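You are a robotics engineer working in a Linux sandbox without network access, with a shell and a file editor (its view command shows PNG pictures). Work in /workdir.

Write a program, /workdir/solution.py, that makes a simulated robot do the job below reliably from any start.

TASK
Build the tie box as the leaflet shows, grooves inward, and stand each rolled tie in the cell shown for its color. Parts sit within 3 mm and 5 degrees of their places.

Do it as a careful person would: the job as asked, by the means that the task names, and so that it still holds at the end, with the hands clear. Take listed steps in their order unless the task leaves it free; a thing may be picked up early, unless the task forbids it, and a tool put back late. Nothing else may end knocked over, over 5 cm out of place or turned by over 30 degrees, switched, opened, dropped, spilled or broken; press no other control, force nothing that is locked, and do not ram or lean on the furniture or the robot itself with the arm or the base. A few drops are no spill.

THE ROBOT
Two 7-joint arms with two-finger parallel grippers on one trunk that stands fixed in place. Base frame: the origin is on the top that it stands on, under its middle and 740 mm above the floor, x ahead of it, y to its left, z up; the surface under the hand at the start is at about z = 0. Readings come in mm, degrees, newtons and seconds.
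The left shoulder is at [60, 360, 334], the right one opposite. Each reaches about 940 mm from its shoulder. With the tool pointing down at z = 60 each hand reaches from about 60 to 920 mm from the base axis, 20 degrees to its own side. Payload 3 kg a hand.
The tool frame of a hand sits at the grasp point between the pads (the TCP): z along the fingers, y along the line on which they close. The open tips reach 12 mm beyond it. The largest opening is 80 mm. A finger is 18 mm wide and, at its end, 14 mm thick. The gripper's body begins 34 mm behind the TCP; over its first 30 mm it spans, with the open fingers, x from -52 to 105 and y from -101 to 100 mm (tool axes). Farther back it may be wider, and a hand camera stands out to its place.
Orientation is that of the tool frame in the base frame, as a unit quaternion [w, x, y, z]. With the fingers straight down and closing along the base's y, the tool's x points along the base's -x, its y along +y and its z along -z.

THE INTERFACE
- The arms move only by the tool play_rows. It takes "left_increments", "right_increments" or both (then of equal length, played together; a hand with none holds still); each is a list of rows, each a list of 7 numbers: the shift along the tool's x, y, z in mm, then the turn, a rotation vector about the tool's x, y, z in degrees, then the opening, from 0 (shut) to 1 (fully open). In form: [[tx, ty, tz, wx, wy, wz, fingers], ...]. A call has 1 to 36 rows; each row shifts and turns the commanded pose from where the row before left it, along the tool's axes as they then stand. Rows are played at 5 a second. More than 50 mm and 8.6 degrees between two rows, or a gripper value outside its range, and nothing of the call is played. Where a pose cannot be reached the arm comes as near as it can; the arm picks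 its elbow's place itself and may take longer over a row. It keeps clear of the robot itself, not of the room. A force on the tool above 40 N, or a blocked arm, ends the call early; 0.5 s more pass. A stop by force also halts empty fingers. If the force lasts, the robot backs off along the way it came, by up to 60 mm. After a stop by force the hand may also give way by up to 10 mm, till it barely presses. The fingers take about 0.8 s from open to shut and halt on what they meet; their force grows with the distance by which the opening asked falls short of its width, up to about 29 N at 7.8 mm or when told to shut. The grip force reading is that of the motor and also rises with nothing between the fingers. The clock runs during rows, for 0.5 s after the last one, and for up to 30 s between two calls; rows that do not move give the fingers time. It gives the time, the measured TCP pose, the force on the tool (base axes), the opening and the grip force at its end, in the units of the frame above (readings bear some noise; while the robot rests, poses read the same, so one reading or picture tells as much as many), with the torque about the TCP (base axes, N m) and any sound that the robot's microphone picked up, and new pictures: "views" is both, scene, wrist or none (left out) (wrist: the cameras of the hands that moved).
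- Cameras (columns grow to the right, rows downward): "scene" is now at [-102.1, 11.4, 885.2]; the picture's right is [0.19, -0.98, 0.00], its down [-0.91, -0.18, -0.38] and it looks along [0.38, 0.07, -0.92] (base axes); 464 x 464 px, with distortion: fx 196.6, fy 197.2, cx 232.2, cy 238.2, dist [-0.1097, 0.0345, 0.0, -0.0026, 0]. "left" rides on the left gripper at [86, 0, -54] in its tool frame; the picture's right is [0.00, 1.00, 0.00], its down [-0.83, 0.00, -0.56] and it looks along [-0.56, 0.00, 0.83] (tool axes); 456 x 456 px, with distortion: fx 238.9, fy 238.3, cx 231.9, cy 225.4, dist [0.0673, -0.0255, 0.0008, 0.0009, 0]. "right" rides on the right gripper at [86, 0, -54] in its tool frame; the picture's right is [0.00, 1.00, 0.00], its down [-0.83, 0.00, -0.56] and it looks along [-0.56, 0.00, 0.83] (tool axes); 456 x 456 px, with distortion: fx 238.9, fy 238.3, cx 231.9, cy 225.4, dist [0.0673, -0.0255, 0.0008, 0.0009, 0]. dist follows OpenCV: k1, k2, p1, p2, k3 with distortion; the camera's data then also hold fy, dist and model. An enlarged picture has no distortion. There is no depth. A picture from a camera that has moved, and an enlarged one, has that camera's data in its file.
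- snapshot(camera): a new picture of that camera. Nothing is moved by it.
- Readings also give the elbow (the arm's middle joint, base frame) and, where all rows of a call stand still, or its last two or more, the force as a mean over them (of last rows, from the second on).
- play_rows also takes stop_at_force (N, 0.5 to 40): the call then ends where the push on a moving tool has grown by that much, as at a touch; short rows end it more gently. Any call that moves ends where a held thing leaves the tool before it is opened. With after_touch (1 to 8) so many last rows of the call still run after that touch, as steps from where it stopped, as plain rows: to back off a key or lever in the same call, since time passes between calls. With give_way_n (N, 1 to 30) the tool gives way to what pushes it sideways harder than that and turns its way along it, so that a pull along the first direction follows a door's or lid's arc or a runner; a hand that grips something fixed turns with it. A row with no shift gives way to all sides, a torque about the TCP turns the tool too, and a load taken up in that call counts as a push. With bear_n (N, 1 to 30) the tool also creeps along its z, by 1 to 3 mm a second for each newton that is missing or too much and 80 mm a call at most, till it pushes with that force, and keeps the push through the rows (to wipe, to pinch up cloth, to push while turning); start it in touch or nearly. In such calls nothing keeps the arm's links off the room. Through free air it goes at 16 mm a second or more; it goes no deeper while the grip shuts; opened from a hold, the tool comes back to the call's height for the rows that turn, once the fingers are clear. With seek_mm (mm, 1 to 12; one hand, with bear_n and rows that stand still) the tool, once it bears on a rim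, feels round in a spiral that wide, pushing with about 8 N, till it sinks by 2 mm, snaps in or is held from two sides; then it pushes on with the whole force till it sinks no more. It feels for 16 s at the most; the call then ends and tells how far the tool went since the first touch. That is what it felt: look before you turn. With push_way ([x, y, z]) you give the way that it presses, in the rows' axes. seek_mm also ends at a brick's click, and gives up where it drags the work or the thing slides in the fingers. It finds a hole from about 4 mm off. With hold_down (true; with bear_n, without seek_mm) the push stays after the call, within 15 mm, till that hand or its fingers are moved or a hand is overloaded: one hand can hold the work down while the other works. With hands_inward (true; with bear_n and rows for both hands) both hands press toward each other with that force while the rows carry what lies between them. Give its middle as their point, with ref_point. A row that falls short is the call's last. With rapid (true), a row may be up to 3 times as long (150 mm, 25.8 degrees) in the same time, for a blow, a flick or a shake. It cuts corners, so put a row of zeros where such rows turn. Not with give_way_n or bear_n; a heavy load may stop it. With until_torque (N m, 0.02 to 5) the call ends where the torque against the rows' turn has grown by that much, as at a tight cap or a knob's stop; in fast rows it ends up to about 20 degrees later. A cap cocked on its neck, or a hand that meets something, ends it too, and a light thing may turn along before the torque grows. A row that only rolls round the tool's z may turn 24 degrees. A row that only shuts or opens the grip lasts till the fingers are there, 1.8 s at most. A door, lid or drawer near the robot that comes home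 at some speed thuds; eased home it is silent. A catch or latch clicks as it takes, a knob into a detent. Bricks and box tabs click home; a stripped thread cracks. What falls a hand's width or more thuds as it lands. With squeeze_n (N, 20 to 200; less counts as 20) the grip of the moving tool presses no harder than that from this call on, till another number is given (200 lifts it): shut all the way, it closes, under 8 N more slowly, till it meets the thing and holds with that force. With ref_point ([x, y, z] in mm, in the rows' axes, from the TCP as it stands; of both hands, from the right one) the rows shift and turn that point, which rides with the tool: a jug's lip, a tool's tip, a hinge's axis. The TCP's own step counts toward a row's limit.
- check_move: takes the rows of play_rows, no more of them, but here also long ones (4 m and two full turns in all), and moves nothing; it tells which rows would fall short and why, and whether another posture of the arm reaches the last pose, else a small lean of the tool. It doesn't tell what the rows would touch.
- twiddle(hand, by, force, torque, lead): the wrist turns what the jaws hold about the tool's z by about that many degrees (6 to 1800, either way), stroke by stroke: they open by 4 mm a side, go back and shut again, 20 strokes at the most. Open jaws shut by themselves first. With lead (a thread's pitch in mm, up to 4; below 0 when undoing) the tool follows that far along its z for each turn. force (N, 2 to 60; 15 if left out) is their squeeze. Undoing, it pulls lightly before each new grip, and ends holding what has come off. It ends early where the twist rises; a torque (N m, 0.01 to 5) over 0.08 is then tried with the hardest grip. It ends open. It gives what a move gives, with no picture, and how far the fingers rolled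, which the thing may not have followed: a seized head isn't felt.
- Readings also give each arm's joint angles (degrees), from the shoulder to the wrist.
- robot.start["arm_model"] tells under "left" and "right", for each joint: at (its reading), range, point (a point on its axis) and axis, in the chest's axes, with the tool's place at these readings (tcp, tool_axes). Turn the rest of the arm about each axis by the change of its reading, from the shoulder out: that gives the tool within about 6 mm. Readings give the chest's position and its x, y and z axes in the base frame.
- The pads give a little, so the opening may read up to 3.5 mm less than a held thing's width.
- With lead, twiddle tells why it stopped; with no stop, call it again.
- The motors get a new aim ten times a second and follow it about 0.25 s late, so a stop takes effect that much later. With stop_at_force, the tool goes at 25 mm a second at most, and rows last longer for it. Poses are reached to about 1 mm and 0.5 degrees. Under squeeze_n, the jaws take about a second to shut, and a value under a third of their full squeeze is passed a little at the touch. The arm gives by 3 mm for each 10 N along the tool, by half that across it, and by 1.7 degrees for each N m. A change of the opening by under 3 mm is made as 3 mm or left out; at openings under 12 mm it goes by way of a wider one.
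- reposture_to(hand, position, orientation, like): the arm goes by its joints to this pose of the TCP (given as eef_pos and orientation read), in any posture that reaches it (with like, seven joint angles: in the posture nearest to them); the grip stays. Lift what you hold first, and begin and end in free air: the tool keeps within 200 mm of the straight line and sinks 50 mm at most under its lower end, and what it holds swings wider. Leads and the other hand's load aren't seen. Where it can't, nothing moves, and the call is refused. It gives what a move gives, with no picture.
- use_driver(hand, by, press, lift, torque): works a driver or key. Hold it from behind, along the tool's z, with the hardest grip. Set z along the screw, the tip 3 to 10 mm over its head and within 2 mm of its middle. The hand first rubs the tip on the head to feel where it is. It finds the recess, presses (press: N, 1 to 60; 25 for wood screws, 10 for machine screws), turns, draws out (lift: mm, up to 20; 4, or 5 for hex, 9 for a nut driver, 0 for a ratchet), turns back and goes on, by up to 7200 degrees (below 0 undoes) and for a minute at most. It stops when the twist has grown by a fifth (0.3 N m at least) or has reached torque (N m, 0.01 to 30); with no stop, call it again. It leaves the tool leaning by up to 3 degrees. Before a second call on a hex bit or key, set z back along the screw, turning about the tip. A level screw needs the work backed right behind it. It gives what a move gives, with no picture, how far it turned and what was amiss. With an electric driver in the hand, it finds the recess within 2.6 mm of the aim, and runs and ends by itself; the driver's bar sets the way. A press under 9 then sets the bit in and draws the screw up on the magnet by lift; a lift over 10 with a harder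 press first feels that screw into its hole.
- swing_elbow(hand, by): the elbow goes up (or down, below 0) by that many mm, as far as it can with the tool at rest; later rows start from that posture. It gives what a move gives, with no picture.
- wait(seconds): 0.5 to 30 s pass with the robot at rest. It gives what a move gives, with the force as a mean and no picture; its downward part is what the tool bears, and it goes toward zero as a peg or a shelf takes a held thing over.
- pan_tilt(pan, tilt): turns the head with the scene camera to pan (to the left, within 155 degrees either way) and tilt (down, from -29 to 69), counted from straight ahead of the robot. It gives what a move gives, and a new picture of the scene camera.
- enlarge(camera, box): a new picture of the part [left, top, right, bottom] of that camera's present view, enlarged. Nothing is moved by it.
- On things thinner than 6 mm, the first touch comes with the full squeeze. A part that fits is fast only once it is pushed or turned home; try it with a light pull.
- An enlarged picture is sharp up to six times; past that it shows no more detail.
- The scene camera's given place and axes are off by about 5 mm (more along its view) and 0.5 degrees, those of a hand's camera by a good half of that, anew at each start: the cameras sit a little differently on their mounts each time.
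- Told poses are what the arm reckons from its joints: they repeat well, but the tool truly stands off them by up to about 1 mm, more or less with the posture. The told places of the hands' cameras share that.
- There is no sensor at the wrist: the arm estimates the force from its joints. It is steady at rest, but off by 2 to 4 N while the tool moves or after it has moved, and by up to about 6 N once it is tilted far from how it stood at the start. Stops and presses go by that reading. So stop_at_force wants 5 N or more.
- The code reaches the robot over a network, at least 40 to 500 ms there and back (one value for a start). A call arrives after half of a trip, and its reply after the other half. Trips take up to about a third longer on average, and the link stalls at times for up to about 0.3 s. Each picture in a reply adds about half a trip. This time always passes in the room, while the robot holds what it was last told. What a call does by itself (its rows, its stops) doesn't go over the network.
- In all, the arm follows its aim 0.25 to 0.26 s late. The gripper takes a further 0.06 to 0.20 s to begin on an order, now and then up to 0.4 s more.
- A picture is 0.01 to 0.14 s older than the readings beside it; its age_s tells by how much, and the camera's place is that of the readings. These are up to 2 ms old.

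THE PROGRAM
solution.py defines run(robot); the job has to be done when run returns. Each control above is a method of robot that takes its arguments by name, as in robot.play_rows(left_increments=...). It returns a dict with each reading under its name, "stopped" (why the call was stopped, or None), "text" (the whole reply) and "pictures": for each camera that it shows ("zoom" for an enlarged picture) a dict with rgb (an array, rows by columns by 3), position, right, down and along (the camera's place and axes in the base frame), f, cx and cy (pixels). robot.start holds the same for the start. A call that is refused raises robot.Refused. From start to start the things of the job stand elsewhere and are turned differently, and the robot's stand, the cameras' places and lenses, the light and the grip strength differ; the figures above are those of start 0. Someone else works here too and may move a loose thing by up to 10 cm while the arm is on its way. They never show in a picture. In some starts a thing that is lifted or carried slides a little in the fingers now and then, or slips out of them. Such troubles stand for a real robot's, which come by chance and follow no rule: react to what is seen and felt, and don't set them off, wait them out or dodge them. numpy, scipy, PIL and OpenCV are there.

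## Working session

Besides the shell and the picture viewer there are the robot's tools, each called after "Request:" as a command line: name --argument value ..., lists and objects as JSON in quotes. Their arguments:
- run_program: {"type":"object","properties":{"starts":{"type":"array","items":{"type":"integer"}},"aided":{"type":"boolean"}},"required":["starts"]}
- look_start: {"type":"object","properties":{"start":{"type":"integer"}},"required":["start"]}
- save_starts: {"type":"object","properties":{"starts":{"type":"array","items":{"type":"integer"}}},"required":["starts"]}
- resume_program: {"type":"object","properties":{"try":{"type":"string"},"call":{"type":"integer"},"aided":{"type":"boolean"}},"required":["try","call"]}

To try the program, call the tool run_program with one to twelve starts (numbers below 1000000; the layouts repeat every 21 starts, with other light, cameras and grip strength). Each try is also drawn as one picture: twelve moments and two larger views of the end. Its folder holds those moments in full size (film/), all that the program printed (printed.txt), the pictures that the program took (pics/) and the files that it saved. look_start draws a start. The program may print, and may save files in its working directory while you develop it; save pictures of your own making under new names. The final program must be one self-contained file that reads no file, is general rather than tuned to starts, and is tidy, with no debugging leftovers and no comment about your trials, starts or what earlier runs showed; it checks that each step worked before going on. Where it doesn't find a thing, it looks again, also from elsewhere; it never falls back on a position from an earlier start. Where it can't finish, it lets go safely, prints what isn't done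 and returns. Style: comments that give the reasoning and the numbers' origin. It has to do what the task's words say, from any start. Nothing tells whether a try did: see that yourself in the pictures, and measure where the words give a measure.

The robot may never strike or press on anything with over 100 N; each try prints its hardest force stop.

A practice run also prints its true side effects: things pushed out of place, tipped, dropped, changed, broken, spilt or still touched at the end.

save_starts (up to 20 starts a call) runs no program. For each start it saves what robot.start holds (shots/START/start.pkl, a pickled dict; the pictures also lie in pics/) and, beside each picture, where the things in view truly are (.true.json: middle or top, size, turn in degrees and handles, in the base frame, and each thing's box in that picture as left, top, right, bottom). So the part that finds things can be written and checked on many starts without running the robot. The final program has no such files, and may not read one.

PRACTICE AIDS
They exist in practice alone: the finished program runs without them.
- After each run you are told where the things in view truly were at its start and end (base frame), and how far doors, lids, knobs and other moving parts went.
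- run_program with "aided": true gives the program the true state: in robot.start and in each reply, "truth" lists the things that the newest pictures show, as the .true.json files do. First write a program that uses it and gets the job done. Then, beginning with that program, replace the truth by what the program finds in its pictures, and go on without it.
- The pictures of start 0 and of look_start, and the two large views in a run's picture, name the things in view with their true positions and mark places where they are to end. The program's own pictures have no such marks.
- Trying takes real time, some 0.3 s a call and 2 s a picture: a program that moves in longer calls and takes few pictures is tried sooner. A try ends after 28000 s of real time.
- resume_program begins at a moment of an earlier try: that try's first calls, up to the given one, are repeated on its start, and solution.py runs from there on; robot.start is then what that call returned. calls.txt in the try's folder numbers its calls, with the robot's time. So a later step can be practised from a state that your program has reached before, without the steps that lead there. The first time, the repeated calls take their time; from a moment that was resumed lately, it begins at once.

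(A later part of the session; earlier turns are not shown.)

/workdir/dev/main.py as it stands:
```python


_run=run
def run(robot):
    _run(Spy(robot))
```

Request:
run_program --starts '[22,32,29]'

```text
start 22: the program crashed; ended at 302 s after 228 calls; force stops 0; side effects: tb wall1 is still touched; picture: runs/024_start22/film.png
truly, at the start (base frame, mm): tie box base middle [248.0, 124.0, 16.0], turned -113.0 degrees; corner post middle [271.0, -78.0, 30.0], turned -92.0 degrees; corner post middle [399.0, -108.0, 30.0], turned -172.0 degrees; corner post middle [94.0, -98.0, 30.0], turned 119.0 degrees; corner post middle [231.0, -146.0, 30.0], turned -16.0 degrees; long wall middle [276.0, 550.0, 33.0], turned -9.0 degrees; long wall middle [271.0, 515.0, 33.0], turned -9.0 degrees; long divider middle [265.0, 479.0, 31.0], turned -9.0 degrees; short wall middle [259.0, 444.0, 33.0], turned -9.0 degrees; short wall middle [254.0, 408.0, 33.0], turned -9.0 degrees; cross divider middle [248.0, 372.0, 31.0], turned -9.0 degrees; cross divider middle [242.0, 337.0, 31.0], turned -9.0 degrees; red silk tie middle [515.0, -304.0, 38.0], turned -62.0 degrees; blue silk tie middle [261.0, -331.0, 38.0], turned -110.0 degrees; yellow silk tie middle [415.0, -275.0, 38.0], turned 18.0 degrees; green silk tie middle [444.0, -43.0, 38.0], turned -171.0 degrees
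truly, at the end (base frame, mm): tie box base middle [283.0, 145.0, 16.0], turned -114.0 degrees; corner post middle [172.0, 75.0, 48.0], turned -24.0 degrees; corner post middle [260.0, 274.0, 48.0], turned -114.0 degrees; corner post middle [394.0, 215.0, 48.0], turned 156.0 degrees; corner post middle [306.0, 16.0, 48.0], turned 67.0 degrees; long wall middle [276.0, 550.0, 33.0], turned -9.0 degrees; long wall middle [560.0, 480.0, 88.0], turned 180.0 degrees; long divider middle [265.0, 479.0, 31.0], turned -9.0 degrees; short wall middle [259.0, 444.0, 33.0], turned -9.0 degrees; short wall middle [254.0, 408.0, 33.0], turned -9.0 degrees; cross divider middle [248.0, 372.0, 31.0], turned -9.0 degrees; cross divider middle [242.0, 337.0, 31.0], turned -9.0 degrees; red silk tie middle [515.0, -304.0, 38.0], turned -62.0 degrees; blue silk tie middle [261.0, -331.0, 38.0], turned -110.0 degrees; yellow silk tie middle [415.0, -275.0, 38.0], turned 18.0 degrees; green silk tie middle [444.0, -43.0, 38.0], turned -171.0 degrees
^^^^^^^^^^^^
  File "solution.py", line 2432, in persist
    return step()
  File "solution.py", line 2546, in g
    snap(self,name); return f(self,*a)
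                            ~^^^^^^^^^
  File "solution.py", line 2402, in advance
    self.fill(astray[:1] or [thing for thing in self.spare() if thing.name == name], places)
    ~~~~~~~~~^^^^^^^^^^^^^^^^^^^^^^^^^^^^^^^^^^^^^^^^^^^^^^^^^^^^^^^^^^^^^^^^^^^^^^^^^^^^^^^
  File "solution.py", line 2385, in fill
    seen = self.insert(move.hand, move, places[j])
  File "solution.py", line 2019, in insert
    self.watch(hand, 6)
    ~~~~~~~~~~^^^^^^^^^
  File "solution.py", line 1924, in watch
    picture = self.watch_load(hand, reach)
  File "solution.py", line 1916, in watch_load
    if not (hand.held.shape.round or self.find_load(hand, picture, reach) or self.find_load(hand, picture, 12)):
                                     ~~~~~~~~~~~~~~^^^^^^^^^^^^^^^^^^^^^^
  File "solution.py", line 1776, in find_load
    log('  load %.2f %d' % (share, length), difference(hand.pose, pose), 'SLID' * slid)  #D
                                                                         ~~~~~~~^~~~~~
TypeError: can't multiply sequence by non-int of type 'numpy.bool'

During handling of the above exception, another exception occurred:

Traceback (most recent call last):
  File "solution.py", line 2553, in run
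    _run(Spy(robot))
    ~~~~^^^^^^^^^^^^
  File "solution.py", line 2475, in run
    job.stand_down()
    ~~~~~~~~~~~~~~^^
  File "solution.py", line 2455, in stand_down
    self.free_hands()
    ~~~~~~~~~~~~~~~^^
  File "solution.py", line 2546, in g
    snap(self,name); return f(self,*a)
                            ~^^^^^^^^^
  File "solution.py", line 2424, in free_hands
    self.set_down(hand, self.goal)
    ~~~~~~~~~~~~~^^^^^^^^^^^^^^^^^
  File "solution.py", line 2144, in set_down
    self.find_load(hand, self.shoot(hand), 6) or self.find_load(hand, self.shoot(hand), 15)
    ~~~~~~~~~~~~~~^^^^^^^^^^^^^^^^^^^^^^^^^^^
  File "solution.py", line 1776, in find_load
    log('  load %.2f %d' % (share, length), difference(hand.pose, pose), 'SLID' * slid)  #D
                                                                         ~~~~~~~^~~~~~
TypeError: can't multiply sequence by non-int of type 'numpy.bool'

start 32: the program crashed; ended at 302 s after 228 calls; force stops 0; side effects: tb wall1 is still touched; picture: runs/024_start32/film.png
truly, at the start (base frame, mm): tie box base middle [296.0, 228.0, 16.0], turned -7.0 degrees; corner post middle [443.0, 0.0, 30.0], turned 79.0 degrees; corner post middle [126.0, 102.0, 30.0], turned -77.0 degrees; corner post middle [188.0, 34.0, 30.0], turned -146.0 degrees; long wall middle [312.0, 594.0, 33.0], turned -2.0 degrees; long wall middle [311.0, 558.0, 33.0], turned -2.0 degrees; long divider middle [310.0, 522.0, 31.0], turned -2.0 degrees; short wall middle [309.0, 486.0, 33.0], turned -2.0 degrees; short wall middle [308.0, 450.0, 33.0], turned -2.0 degrees; cross divider middle [306.0, 414.0, 31.0], turned -2.0 degrees; cross divider middle [305.0, 378.0, 31.0], turned -2.0 degrees; red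 silk tie middle [348.0, 32.0, 38.0], turned 157.0 degrees; blue silk tie middle [101.0, -191.0, 38.0], turned -11.0 degrees; yellow silk tie middle [277.0, -178.0, 38.0], turned -12.0 degrees; green silk tie middle [232.0, -308.0, 38.0], turned -43.0 degrees; purple silk tie middle [212.0, -42.0, 38.0], turned 98.0 degrees
truly, at the end (base frame, mm): tie box base middle [328.0, 201.0, 16.0], turned -6.0 degrees; corner post middle [212.0, 140.0, 48.0], turned -7.0 degrees; corner post middle [228.0, 286.0, 48.0], turned -96.0 degrees; long wall middle [312.0, 594.0, 33.0], turned -2.0 degrees; long wall middle [400.0, -240.0, 88.0], turned 120.0 degrees; long divider middle [310.0, 522.0, 31.0], turned -2.0 degrees; short wall middle [309.0, 486.0, 33.0], turned -2.0 degrees; short wall middle [308.0, 450.0, 33.0], turned -2.0 degrees; cross divider middle [306.0, 414.0, 31.0], turned -2.0 degrees; cross divider middle [305.0, 378.0, 31.0], turned -2.0 degrees; red silk tie middle [348.0, 32.0, 38.0], turned 157.0 degrees; blue silk tie middle [101.0, -191.0, 38.0], turned -11.0 degrees; yellow silk tie middle [277.0, -178.0, 38.0], turned -12.0 degrees; green silk tie middle [232.0, -308.0, 38.0], turned -43.0 degrees; purple silk tie middle [212.0, -42.0, 38.0], turned 98.0 degrees; white silk tie middle [508.0, -245.0, 38.0], turned 34.0 degrees
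^^^^^^^^^^^^
  File "solution.py", line 2432, in persist
    return step()
  File "solution.py", line 2546, in g
    snap(self,name); return f(self,*a)
                            ~^^^^^^^^^
  File "solution.py", line 2402, in advance
    self.fill(astray[:1] or [thing for thing in self.spare() if thing.name == name], places)
    ~~~~~~~~~^^^^^^^^^^^^^^^^^^^^^^^^^^^^^^^^^^^^^^^^^^^^^^^^^^^^^^^^^^^^^^^^^^^^^^^^^^^^^^^
  File "solution.py", line 2385, in fill
    seen = self.insert(move.hand, move, places[j])
  File "solution.py", line 2019, in insert
    self.watch(hand, 6)
    ~~~~~~~~~~^^^^^^^^^
  File "solution.py", line 1924, in watch
    picture = self.watch_load(hand, reach)
  File "solution.py", line 1916, in watch_load
    if not (hand.held.shape.round or self.find_load(hand, picture, reach) or self.find_load(hand, picture, 12)):
                                     ~~~~~~~~~~~~~~^^^^^^^^^^^^^^^^^^^^^^
  File "solution.py", line 1776, in find_load
    log('  load %.2f %d' % (share, length), difference(hand.pose, pose), 'SLID' * slid)  #D
                                                                         ~~~~~~~^~~~~~
TypeError: can't multiply sequence by non-int of type 'numpy.bool'

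During handling of the above exception, another exception occurred:

Traceback (most recent call last):
  File "solution.py", line 2553, in run
    _run(Spy(robot))
    ~~~~^^^^^^^^^^^^
  File "solution.py", line 2475, in run
    job.stand_down()
    ~~~~~~~~~~~~~~^^
  File "solution.py", line 2455, in stand_down
    self.free_hands()
    ~~~~~~~~~~~~~~~^^
  File "solution.py", line 2546, in g
    snap(self,name); return f(self,*a)
                            ~^^^^^^^^^
  File "solution.py", line 2424, in free_hands
    self.set_down(hand, self.goal)
    ~~~~~~~~~~~~~^^^^^^^^^^^^^^^^^
  File "solution.py", line 2144, in set_down
    self.find_load(hand, self.shoot(hand), 6) or self.find_load(hand, self.shoot(hand), 15)
    ~~~~~~~~~~~~~~^^^^^^^^^^^^^^^^^^^^^^^^^^^
  File "solution.py", line 1776, in find_load
    log('  load %.2f %d' % (share, length), difference(hand.pose, pose), 'SLID' * slid)  #D
                                                                         ~~~~~~~^~~~~~
TypeError: can't multiply sequence by non-int of type 'numpy.bool'

start 29: the program crashed; ended at 380 s after 239 calls; force stops 0; side effects: tb wall1 is still touched; picture: runs/024_start29/film.png
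truly, at the start (base frame, mm): tie box base middle [269.0, 156.0, 16.0], turned 175.0 degrees; corner post middle [433.0, -232.0, 30.0], turned -118.0 degrees; corner post middle [297.0, -1.0, 30.0], turned 159.0 degrees; corner post middle [119.0, 22.0, 30.0], turned 17.0 degrees; corner post middle [288.0, -392.0, 30.0], turned 43.0 degrees; long wall middle [424.0, 529.0, 33.0], turned -20.0 degrees; long wall middle [412.0, 495.0, 33.0], turned -20.0 degrees; long divider middle [400.0, 461.0, 31.0], turned -20.0 degrees; short wall middle [387.0, 427.0, 33.0], turned -20.0 degrees; short wall middle [375.0, 393.0, 33.0], turned -20.0 degrees; cross divider middle [363.0, 359.0, 31.0], turned -20.0 degrees; cross divider middle [351.0, 325.0, 31.0], turned -20.0 degrees; red silk tie middle [198.0, 6.0, 38.0], turned -172.0 degrees; blue silk tie middle [280.0, -144.0, 38.0], turned -106.0 degrees; yellow silk tie middle [498.0, -324.0, 38.0], turned 97.0 degrees; green silk tie middle [48.0, -224.0, 38.0], turned 170.0 degrees
truly, at the end (base frame, mm): tie box base middle [289.0, 137.0, 16.0], turned 175.0 degrees; corner post middle [390.0, 54.0, 48.0], turned 85.0 degrees; corner post middle [187.0, 219.0, 48.0], turned -95.0 degrees; corner post middle [174.0, 73.0, 48.0], turned -5.0 degrees; long wall middle [424.0, 529.0, 33.0], turned -20.0 degrees; long wall middle [580.0, -240.0, 88.0], turned 120.0 degrees; long divider middle [400.0, 461.0, 31.0], turned -20.0 degrees; short wall middle [387.0, 427.0, 33.0], turned -20.0 degrees; short wall middle [375.0, 393.0, 33.0], turned -20.0 degrees; cross divider middle [363.0, 359.0, 31.0], turned -20.0 degrees; cross divider middle [351.0, 325.0, 31.0], turned -20.0 degrees; red silk tie middle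 [198.0, 6.0, 38.0], turned -172.0 degrees; blue silk tie middle [280.0, -144.0, 38.0], turned -106.0 degrees; yellow silk tie middle [498.0, -324.0, 38.0], turned 97.0 degrees; green silk tie middle [48.0, -224.0, 38.0], turned 170.0 degrees; purple silk tie middle [88.0, -63.0, 38.0], turned 65.0 degrees
^^^^^^^^^^^^
  File "solution.py", line 2432, in persist
    return step()
  File "solution.py", line 2546, in g
    snap(self,name); return f(self,*a)
                            ~^^^^^^^^^
  File "solution.py", line 2402, in advance
    self.fill(astray[:1] or [thing for thing in self.spare() if thing.name == name], places)
    ~~~~~~~~~^^^^^^^^^^^^^^^^^^^^^^^^^^^^^^^^^^^^^^^^^^^^^^^^^^^^^^^^^^^^^^^^^^^^^^^^^^^^^^^
  File "solution.py", line 2385, in fill
    seen = self.insert(move.hand, move, places[j])
  File "solution.py", line 2019, in insert
    self.watch(hand, 6)
    ~~~~~~~~~~^^^^^^^^^
  File "solution.py", line 1924, in watch
    picture = self.watch_load(hand, reach)
  File "solution.py", line 1916, in watch_load
    if not (hand.held.shape.round or self.find_load(hand, picture, reach) or self.find_load(hand, picture, 12)):
                                     ~~~~~~~~~~~~~~^^^^^^^^^^^^^^^^^^^^^^
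  File "solution.py", line 1776, in find_load
    log('  load %.2f %d' % (share, length), difference(hand.pose, pose), 'SLID' * slid)  #D
                                                                         ~~~~~~~^~~~~~
TypeError: can't multiply sequence by non-int of type 'numpy.bool'

During handling of the above exception, another exception occurred:

Traceback (most recent call last):
  File "solution.py", line 2553, in run
    _run(Spy(robot))
    ~~~~^^^^^^^^^^^^
  File "solution.py", line 2475, in run
    job.stand_down()
    ~~~~~~~~~~~~~~^^
  File "solution.py", line 2455, in stand_down
    self.free_hands()
    ~~~~~~~~~~~~~~~^^
  File "solution.py", line 2546, in g
    snap(self,name); return f(self,*a)
                            ~^^^^^^^^^
  File "solution.py", line 2424, in free_hands
    self.set_down(hand, self.goal)
    ~~~~~~~~~~~~~^^^^^^^^^^^^^^^^^
  File "solution.py", line 2144, in set_down
    self.find_load(hand, self.shoot(hand), 6) or self.find_load(hand, self.shoot(hand), 15)
    ~~~~~~~~~~~~~~^^^^^^^^^^^^^^^^^^^^^^^^^^^
  File "solution.py", line 1776, in find_load
    log('  load %.2f %d' % (share, length), difference(hand.pose, pose), 'SLID' * slid)  #D
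                                                                         ~~~~~~~^~~~~~
TypeError: can't multiply sequence by non-int of type 'numpy.bool'
```

```bash
cd /workdir && sed -i "s/'SLID' \* slid)/'SLID' * bool(slid))/" src/h_build.py && ./build.sh dev/log.py dev/main.py && grep -n "free \[\|pic .* \[[1-9]" runs/024_start22/log.txt | tail -6; grep -h "  free" runs/024_start*/log.txt; grep -h SNAP runs/024_start22/log.txt | tail -2;  grep -h SNAP runs/024_start32/log.txt | tail -2; sed -n '/def find_load/,/def find_seat/p' src/h_build.py | grep -n "bool(slid)"
```

```text
276:#215 pic left [145, 63, 289, 207]
277:#216 pic left [179, 247, 263, 331]
278:  free [-0.05  0.33 -0.69  0.03 -2.5  -0.16]
318:#227 pic left [145, 63, 289, 207]
319:#228 pic left [179, 247, 263, 331]
320:  free [ 0.19  0.38 -1.    0.03 -2.36 -0.15]
  free [-0.05  0.33 -0.69  0.03 -2.5  -0.16]
  free [ 0.19  0.38 -1.    0.03 -2.36 -0.15]
  free [-0.03  0.29  0.02  0.01  0.12  0.01]
  free [0.01 0.28 0.04 0.   0.17 0.04]
  free [ 0.24  0.4  -0.39  0.36 -0.45 -0.01]
  free [ 0.32  0.45 -0.32  0.3  -0.64 -0.08]
SNAP 195 advance
SNAP 216 free_hands
SNAP 196 advance
SNAP 214 free_hands
19:        log('  load %.2f %d' % (share, length), difference(hand.pose, pose), 'SLID' * bool(slid))  #D
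```

```bash
cd /workdir && ls && wc -l src/*.py
```

```text
build.sh
dev
pics
runs
shots
solution.py
src
start0
tmp
   120 src/a_head.py
   347 src/b_arm.py
   184 src/c_hand.py
   168 src/d_things.py
   375 src/e_vision.py
   173 src/f_plan.py
   336 src/g_look.py
   381 src/h_build.py
   393 src/i_job.py
  2477 total
```

```bash
cd /workdir && cat src/h_build.py
```

```text
# ---------------------------------------------------------------------------------------------- building

def rim_of(shape):
    """How far above its place a part's foot meets what it goes into: peg, posts or walls."""
    return 14 if shape is POST else 60 if shape.thickness == 9 else 50


def ends_of(shape):
    return lattice((-shape.half[0], shape.half[0]), [0], [0])


def between_pads(shape, T):
    """The nearest pose to T, in the tool frame, in which a part lies flat and midway between the pads."""
    across = T[:3, :3] @ T[1, :3].round()
    R = Rotation.from_rotvec(np.cross(across, (0, 1, 0))).as_matrix() @ T[:3, :3]
    return frame((T @ shape.middle)[:3, 3] * (1, 0, 1), R) @ inv(shape.middle)


# Offsets to try where a part catches: it has 0.5 mm of play to each side.
SIDEWAYS = 0, 0, .5, -.5, 0, .9, -.9, .3, -.3, 1.3, -1.3, .6, -.6, 1.8, -1.8
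AROUND = np.vstack([(0, 0), circle(.7, 4), circle(1.2, 8)[1::2], circle(1.4, 4)])
WORTH_ADJUSTING = .65    # of the task's tolerance; the rest is about what the measuring may be off by


class Builder(Lookout):
    """Takes parts and puts them into the box."""

    def seated(self):
        return [thing for thing in self.things if thing.seat is not None]

    def put_base(self, pose):
        self.base.pose = pose
        for thing in self.seated():
            thing.pose = pose @ thing.seat

    def find_box(self, picture, reach=0, least=.5):
        """Measures the base with all that is built on it as one piece; tells whether `least` of its edges agree.

        The box has many edges side by side, so a move of up to `reach` mm is believed only if it fits clearly better.
        """
        parts = [self.base] + [thing for thing in self.seated() if not thing.shape.round]
        shape, solids, guesses = together(parts, self.base.pose), self.hiders(*parts), [self.base.pose]
        if reach:
            guesses.append(search(picture, shape, level(self.base.pose), (reach, reach, 0, 0, 0, reach / 3), solids)[1])
        # Height and tilt are left as free as the arm's told pose is unsure.
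        fits = [fit([picture], shape, guess, (3, 3, .4, .08, .08, .3), solids, level(guess)) for guess in guesses]
        pose, share, length = fits[-1] if fits[-1][2] > 1.1 * fits[0][2] else fits[0]
        log('  box %.2f %d' % (share, length), difference(self.base.pose, pose), 'z %.2f tilt %.2f' % (pose[2, 3], tilt_of(pose)))  #D
        if share > least:
            self.put_base(pose)
        return share > least

    def find_load(self, hand, picture, reach=0):
        """Measures how the held part lies between the pads; tells whether that worked.

        It turns there under a light touch but hardly slides, and seen from above the two look much alike.
        So a slide, of up to `reach` mm, is believed only where it explains the picture clearly better.
        """
        thing = hand.held
        thing.pose, solids = hand.pose @ hand.gripped, self.hiders(thing)
        shape, start = together([thing], hand.pose), hand.pose @ hand.in_hand @ inv(hand.gripped)
        if thing.shape.long and hand.span == thing.shape.thickness:
            pose, share, length, slid = self.measure_on_edge(hand, picture, shape, start, reach, solids)
        else:
            (pose, share, length), slid = fit([picture], shape, start, (.15, .3, .15, .1, 3, .1), solids, hand.pose), False
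            for guess in [start] * bool(reach) + [search(picture, shape, start, (r, 0, r, 0, r, 0), solids)[1] for r in (reach / 2, reach) if r]:
                prior = hand.pose @ motion(difference(hand.pose, guess) * (1, 0, 1, 0, 1, 0))
                other = fit([picture], shape, guess, (3, .3, 3, .1, 3, .1), solids, prior)
                if other[2] > (1 if slid else 1.1) * length:
                    (pose, share, length), slid = other, True
        log('  load %.2f %d' % (share, length), difference(hand.pose, pose), 'SLID' * bool(slid))  #D
        if share > .5:
            hand.in_hand = inv(hand.pose) @ pose @ hand.gripped
            if slid:
                hand.gripped = between_pads(thing.shape, hand.in_hand)
        return share > .5

    def measure_on_edge(self, hand, picture, shape, pose, reach, solids):
        """The same for a board, of which the camera sees little but the top edge.

        Only that edge's width tells how far off it is, and only enlargements show the width truly enough.
        """
        board, T = hand.held.shape, hand.pose @ hand.in_hand
        way = np.sign(apply(inv(T), picture.eye)[0])
        spots = way * (board.half[0] - 3), inv(hand.in_hand)[0, 3] + 25 * way    # the near end, and beside the fingers
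        close = [self.shoot(hand, apply(T, lattice((x - 15, x + 15), [0], [board.height]))) for x in spots[:1 + bool(reach)]]
        pose = search(close[0], shape, pose, (0, .8, 0, 0, 8, 0), solids)[1]
        pose = search(close[0], board, pose @ hand.gripped, (2 + reach / 2, 0, 0, 0, 0, 0), solids)[1] @ inv(hand.gripped)
        slide = 3 if reach else .3
        pose, share, length = fit(close + [picture], shape, pose, (slide, .3, slide, .1, 3, .1), solids, hand.pose)
        log('  free', difference(hand.pose, pose))  #D
        slid = norm(difference(hand.pose, pose)[[0, 2]]) > 2
        if reach and not slid:
            pose, share, length = fit(close + [picture], shape, pose, (.3, .3, .3, .1, 3, .1), solids, hand.pose)
        return pose, share, length, slid

    def find_seat(self, thing, picture):
        """Measures how a part sits in the box.  Returns how well it shows: over 0.6 if well, under 0.4 if it is gone."""
        solids = self.hiders(thing)
        if thing.shape.round:
            pose, score = find_roll(picture, thing.pose, 10, solids)
            score *= 1.5
        else:
            # Height and lean hardly show from above, so they are held at those of a part that is home.
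            pose, score, length = fit([picture], thing.shape, thing.pose, (1, 1, .05, .1, .05, 2), solids,
                                      self.base.pose @ level(thing.seat, FLOOR))
            score = min(score, length / 160)
        if score > .6:
            thing.pose, thing.seat = pose, inv(self.base.pose) @ pose
        log('  seat', thing.name, '%.2f' % score, score > .6, difference(thing.place, thing.seat))  #D
        return score

    def inspect(self):
        """Measures each part of the box from above, and from other sides those that are not seen well."""
        scores, found = dict.fromkeys(self.seated(), 0), False
        for rank in range(4):
            hand = self.go_and_see(apply(self.base.pose, ring(PEGS, (FLOOR, 72))), 270, [self.base] + self.seated(), rank)
            picture = self.shoot(hand, apply(self.base.pose, ring(rectangle(140, 105), (0, 72))))
            # If the box has been moved, the felt's edges may pass for the base's; so at first only a very good fit counts.
            if self.find_box(picture, 6, .55 if rank else .72) or self.find_box(picture, 15, .72):
                scores, found = {thing: max(score, self.find_seat(thing, picture)) for thing, score in scores.items()}, True
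                self.put_base(level(self.base.pose))
                if min(scores.values(), default=1) > .6:
                    return
            else:
                self.put_base(self.search_moved([self.base] + self.seated(), self.base.pose))
        if not found:
            raise Trouble('cannot find the box')
        for thing, score in scores.items():
            if score < .45:
                self.forget(thing)

    def fitted(self, shape, place):
        """Where a part enters best, given how the parts that it goes into really stand."""
        if shape is POST:    # outward within its play, which leaves the walls more room
            return place @ frame((-.25, -.25, 0))
        if shape.round:
            return place
        ends = apply(place, ends_of(shape) + (0, 0, 50))
        for end in ends:
            holder = min(self.seated(), key=lambda thing: thing.shape.hull[0].moved(thing.place).distance(end))
            end[:] = apply(holder.seat @ inv(holder.place), end)
        return upright(*ends.mean(0)[:2], FLOOR, np.degrees(np.arctan2(*(ends[1] - ends[0])[1::-1])))

    def home(self, shape, place):
        """Where a part is pushed home.  A board draws its holders to the middle of their play, but a cross divider
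        has to meet the slot of the long one."""
        if shape is BOARDS['cross divider']:
            long, = self.named('long divider')
            return frame((long.seat @ inv(long.place) @ place - place)[:3, 3] * (1, 1, 0)) @ place
        return place if shape.long else self.fitted(shape, place)

    def take(self, thing, move):
        """Picks a part up as planned; False if things turn out to stand so that the plan no longer holds."""
        hand, shape, width = move.hand, thing.shape, span(thing.shape, move.grip)
        hand.grip(opening(shape, move.grip))
        self.travel(hand, move.pick[0])
        picture = self.shoot(hand)
        self.take_stock(hand, [picture])
        if thing in self.racked() and not self.find_rack(picture, 4, 1):
            self.search_rack()
            return False
        if thing not in self.things or not self.confirm(hand, thing):
            return False
        source = most_like(shape, thing.pose, move.source)
        grasp, off = source @ move.grip, difference(move.source, source)
        above = frame((move.pick[1] - move.source @ move.grip)[:3, 3]) @ grasp
        way = np.array([grasp + share * (above - grasp) for share in (0, .2, .4, .7, 1)])
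        if norm(off[:3]) > 15 or norm(off[3:]) > 8 or self.space(hand, hand.width, [thing]).hand_gap(way).min() < -1:
            return False
        if shape.long and width > shape.thickness:    # its edges are thin, so the fingertips go down to what it lies on
            grasp = grasp @ frame((0, 0, 2.5))
        if not self.close_on(hand, above, grasp, width):
            self.forget(thing)
            return False
        self.things.remove(thing)
        hand.hold(thing, between_pads(shape, inv(hand.pose) @ source), width)
        hand.move(above)
        return True

    @staticmethod
    def close_on(hand, above, grasp, width):
        """Comes down from `above` and grips something of that width; False, and back up, if that is not what it meets."""
        before = hand.opening
        hand.move(above)
        hand.trim(.5)
        if hand.move(grasp, stop_at_force=8) or norm((hand.pose - grasp)[:3, 3]) < 5:
            hand.grip(0)
            log('gripped', hand.width, difference(grasp, hand.pose), hand.force)  #D
            if abs(hand.width - width + 1) < 3:
                return True
            hand.grip(before)
        log('MISSED', difference(grasp, hand.pose))  #D
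        hand.move(above)
        return False

    def let_go(self, hand, pose, lift):
        """Leaves the held part at that pose and withdraws by the shift `lift`."""
        thing, hand.held = hand.held, None
        thing.pose = pose
        self.things.append(thing)
        hand.grip(hand.span + LET_GO)
        hand.move(frame(lift) @ hand.aim)

    def watch_load(self, hand, reach=0):
        """Measures the held part anew, and returns the picture of the whole view."""
        if hand.has_lost_its_part():
            raise Trouble(f'the {hand.held.name} has slipped out')
        picture = self.shoot(hand)
        # A tie has no sharp outline, and with 7 mm of room to each side its pose at the grip is good enough.
        if not (hand.held.shape.round or self.find_load(hand, picture, reach) or self.find_load(hand, picture, 12)):
            raise Trouble(f'lost sight of the {hand.held.name}')
        if norm(difference(hand.taken, hand.in_hand)[3:]) > 14:    # the hand would have to lean too far to make up for it
            raise Trouble(f'the {hand.held.name} has turned in the fingers')
        return picture

    def watch(self, hand, reach=0):
        """Measures the held part and the box in one picture, so that errors of the arm and camera cancel."""
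        picture = self.watch_load(hand, reach)
        if not (self.find_box(picture, reach) or self.find_box(picture, 10)):
            raise Trouble('lost sight of the box')

    def offset(self, hand, seat, point):
        """How far a point of the held part is from where it would be at `seat`, in the part's axes."""
        return apply(inv(self.base.pose @ seat) @ hand.pose @ hand.in_hand, point) - point

    def carry(self, hand, *seats, **options):
        """Moves the held part through these poses in the base's frame."""
        return hand.move(*[self.base.pose @ seat @ inv(hand.in_hand) for seat in seats], **options)

    def hover(self, hand, path, point, tolerances):
        """Brings a point of the held part just above the rim; path(h) is the part's pose with that point h above it.

        The joints stick and slip, which scatters each approach by about 0.3 mm.  So it is repeated till one is good,
        always from above, since the joints then do not jump as they go on downward.
        """
        for _ in range(12):
            self.carry(hand, *map(path, (9, 6, 4, 2.5)))
            if (np.abs(self.offset(hand, path(2.5), point)) < tolerances).all():
                self.watch(hand)
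                if (np.abs(self.offset(hand, path(2.5), point)) < tolerances).all():
                    return
            log('  hover', self.offset(hand, path(2.5), point))  #D
            hand.trim(.5)

    def enter(self, hand, path, point, tolerances, nudges):
        """Pecks till a point of the held part has gone past the rim; path(h) is its pose with that point h above it."""
        for nudge in nudges:
            def nudged(height):
                return path(height) @ frame((*nudge, 0))

            self.hover(hand, nudged, point, tolerances)
            before = self.offset(hand, path(0), point)  #D
            self.carry(hand, nudged(-5.5), stop_at_force=8)
            self.watch(hand)
            after = self.offset(hand, path(0), point)  #D
            log('PECK', hand.held.name, np.array(point), nudge, before, after, 'IN' if after[2] < -2.8 else 'BLOCKED', hand.force)  #D
            if self.offset(hand, path(0), point)[2] < -2.8:
                return
            self.carry(hand, nudged(6))
            self.watch(hand, 4)
        raise Trouble(f'the {hand.held.name} does not go in')

    def enter_board(self, hand, rim):
        """Sets a board into its grooves one end at a time, since each has only 0.5 mm of play to either side.

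        The far end, which the camera cannot see, goes in first and short of its groove's bottom.  It is then pushed
        against that bottom, whose post or wall yields a little, and that leaves the near end room to swing down.
        """
        half = hand.held.shape.half
        way = -np.sign(hand.in_hand[0, 0])
        far = way * np.array([half[0], 0, 0])

        def sloping(along, far_height, near_height):
            slope = way * np.degrees(np.arcsin((near_height - far_height) / 2 / half[0]))
            return rim @ frame(far + (way * along, 0, far_height), rot(1, slope)) @ frame(-far)

        nudges = [(0, side) for side in SIDEWAYS]
        self.enter(hand, lambda height: sloping(-half[1] / 2.8, height, height + 11), far, (.7, .25, 1), nudges)
        self.enter(hand, lambda height: sloping(.8, -5.5, height), -far, (.5, .25, 1), nudges)

    def lower(self, hand, seat):
        """Pushes the held part home.  Where it catches, as a cross divider does at its slot, the hand feels for the way."""
        def height():    # straight below the pads, where it does not change if the part turns between them
            return self.offset(hand, seat, inv(hand.in_hand)[:3, 3] * (1, 0, 0))[2]

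        shape = hand.held.shape
        for attempt in range(4):
            slowly = [z for z in (5, 3.5, 2, 1, 0, -1, -2) if z < height()]    # for a soft landing
            self.carry(hand, *[raised(seat, z) for z in (height(), *slowly)], stop_at_force=8)
            log('LOWER', '%.1f' % height(), hand.force, bool(hand.stopped))  #D
            if height() < (10 if shape.round else 1.2 + attempt):    # a tie may have slid down in the fingers unseen
                return
            self.watch_load(hand)
            log('  ends', self.offset(hand, seat, ends_of(hand.held.shape)).ravel())  #D
            ends = self.offset(hand, seat, ends_of(shape))[:, 2]
            if ends.max() > rim_of(shape) - 3 or np.ptp(ends) > 14:    # one end has stayed on the rim
                break
            hand.feel_down()
            log('SEEK', '%.1f' % height(), hand.force, hand.stopped)  #D
            self.watch_load(hand)
            log('  ends', self.offset(hand, seat, ends_of(hand.held.shape)).ravel())  #D
            if height() < 1.2 + attempt:
                return
            # It goes on from where it has found its way, and is lifted a little so that it comes level again.
            seat = seat @ frame(self.offset(hand, seat, np.zeros(3)) * (1, 1, 0) / 2)
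            self.carry(hand, raised(seat, height() + 3), stop_at_force=12)
        raise Trouble(f'the {hand.held.name} does not go home')

    def insert(self, hand, move, place):
        """Carries the held part to its place in the box and leaves it there; tells whether it then shows there."""
        thing, shape = hand.held, hand.held.shape
        self.travel(hand, move.place[0])
        self.watch(hand, 6)
        place = most_like(shape, place, inv(self.base.pose) @ move.target)
        rim, seat = raised(self.fitted(shape, place), rim_of(shape)), self.home(shape, place)
        if shape.long:
            self.enter_board(hand, rim)
        elif shape is POST:    # the peg's tip is tapered
            self.enter(hand, lambda height: raised(rim, height), np.zeros(3), (.6, .6, 1), 1.7 * AROUND)
        else:
            self.hover(hand, lambda height: raised(rim, height + 2), np.zeros(3), (.8, .8, 2))
        self.lower(hand, seat)
        thing.place, thing.seat = place, seat
        self.let_go(hand, self.base.pose @ seat, (move.place[1] - move.target @ move.grip)[:3, 3])
        return self.review(hand, thing)

    def review(self, hand, thing):
        """Measures a part of the box from just above it; tells whether it shows well."""
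        picture = self.shoot(hand)
        seen = self.find_box(picture, 2) and self.find_seat(thing, picture) > .6
        self.put_base(level(self.base.pose))
        return seen

    @staticmethod
    def fault(thing):
        """How badly a part sits, as a share of the 3 mm and 5 degrees that the task allows."""
        off = difference(thing.place, thing.seat)
        return max(norm(off[:3]) / 3, norm(off[3:]) / 5)

    def adjust(self, thing):
        """Takes hold of a part that sits badly in the box and sets it right."""
        shape, goal = thing.shape, self.base.pose @ thing.place
        # The jaws close square to the part's place, which turns a twisted post back; there they stay over the walls.
        square = frame(thing.pose[:3, 3] + (0, 0, 13 * (shape is POST)), goal[:3, :3])
        grasps = [(cost, same @ grip) for cost, grip in grips(shape) for same in same_poses(shape, square)]
        width = shape.thickness + LET_GO + 2 * (shape is POST)
        hand, grasp, (posture, above) = self.approach(grasps, width, [thing], 72)
        log('===== adjust', thing.name, hand and hand.name, difference(thing.place, thing.seat))  #D
        if hand is None:
            return
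        hand.grip(width)
        self.travel(hand, posture)
        before = thing.pose
        self.review(hand, thing)
        grasp, above = (frame((thing.pose - before)[:3, 3]) @ pose for pose in (grasp, above))
        if self.fault(thing) < WORTH_ADJUSTING or not self.close_on(hand, above, grasp, shape.thickness):
            return
        shift = (self.base.pose @ thing.place - thing.pose)[:3, 3]
        if shape.round:
            hand.move(raised(grasp, 3), frame(shift + (0, 0, 3)) @ grasp)
        hand.move(frame(shift - (0, 0, 1.5)) @ grasp, step=1.5, stop_at_force=10)
        hand.grip(width)
        hand.move(frame(shift) @ above)
        thing.seat = thing.place
        self.put_base(self.base.pose)
        self.review(hand, thing)

    def tidy(self):
        """Checks every part of the box and sets right those that have used up most of their tolerance."""
        for last in False, False, False, True:
            self.inspect()
            faulty = [thing for thing in self.seated() if self.fault(thing) > (1 if last else WORTH_ADJUSTING)]
            if not faulty:
                return
            if last:
                raise Trouble('not seated: ' + ', '.join(thing.name for thing in faulty))
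            for thing in faulty:
                self.adjust(thing)
```

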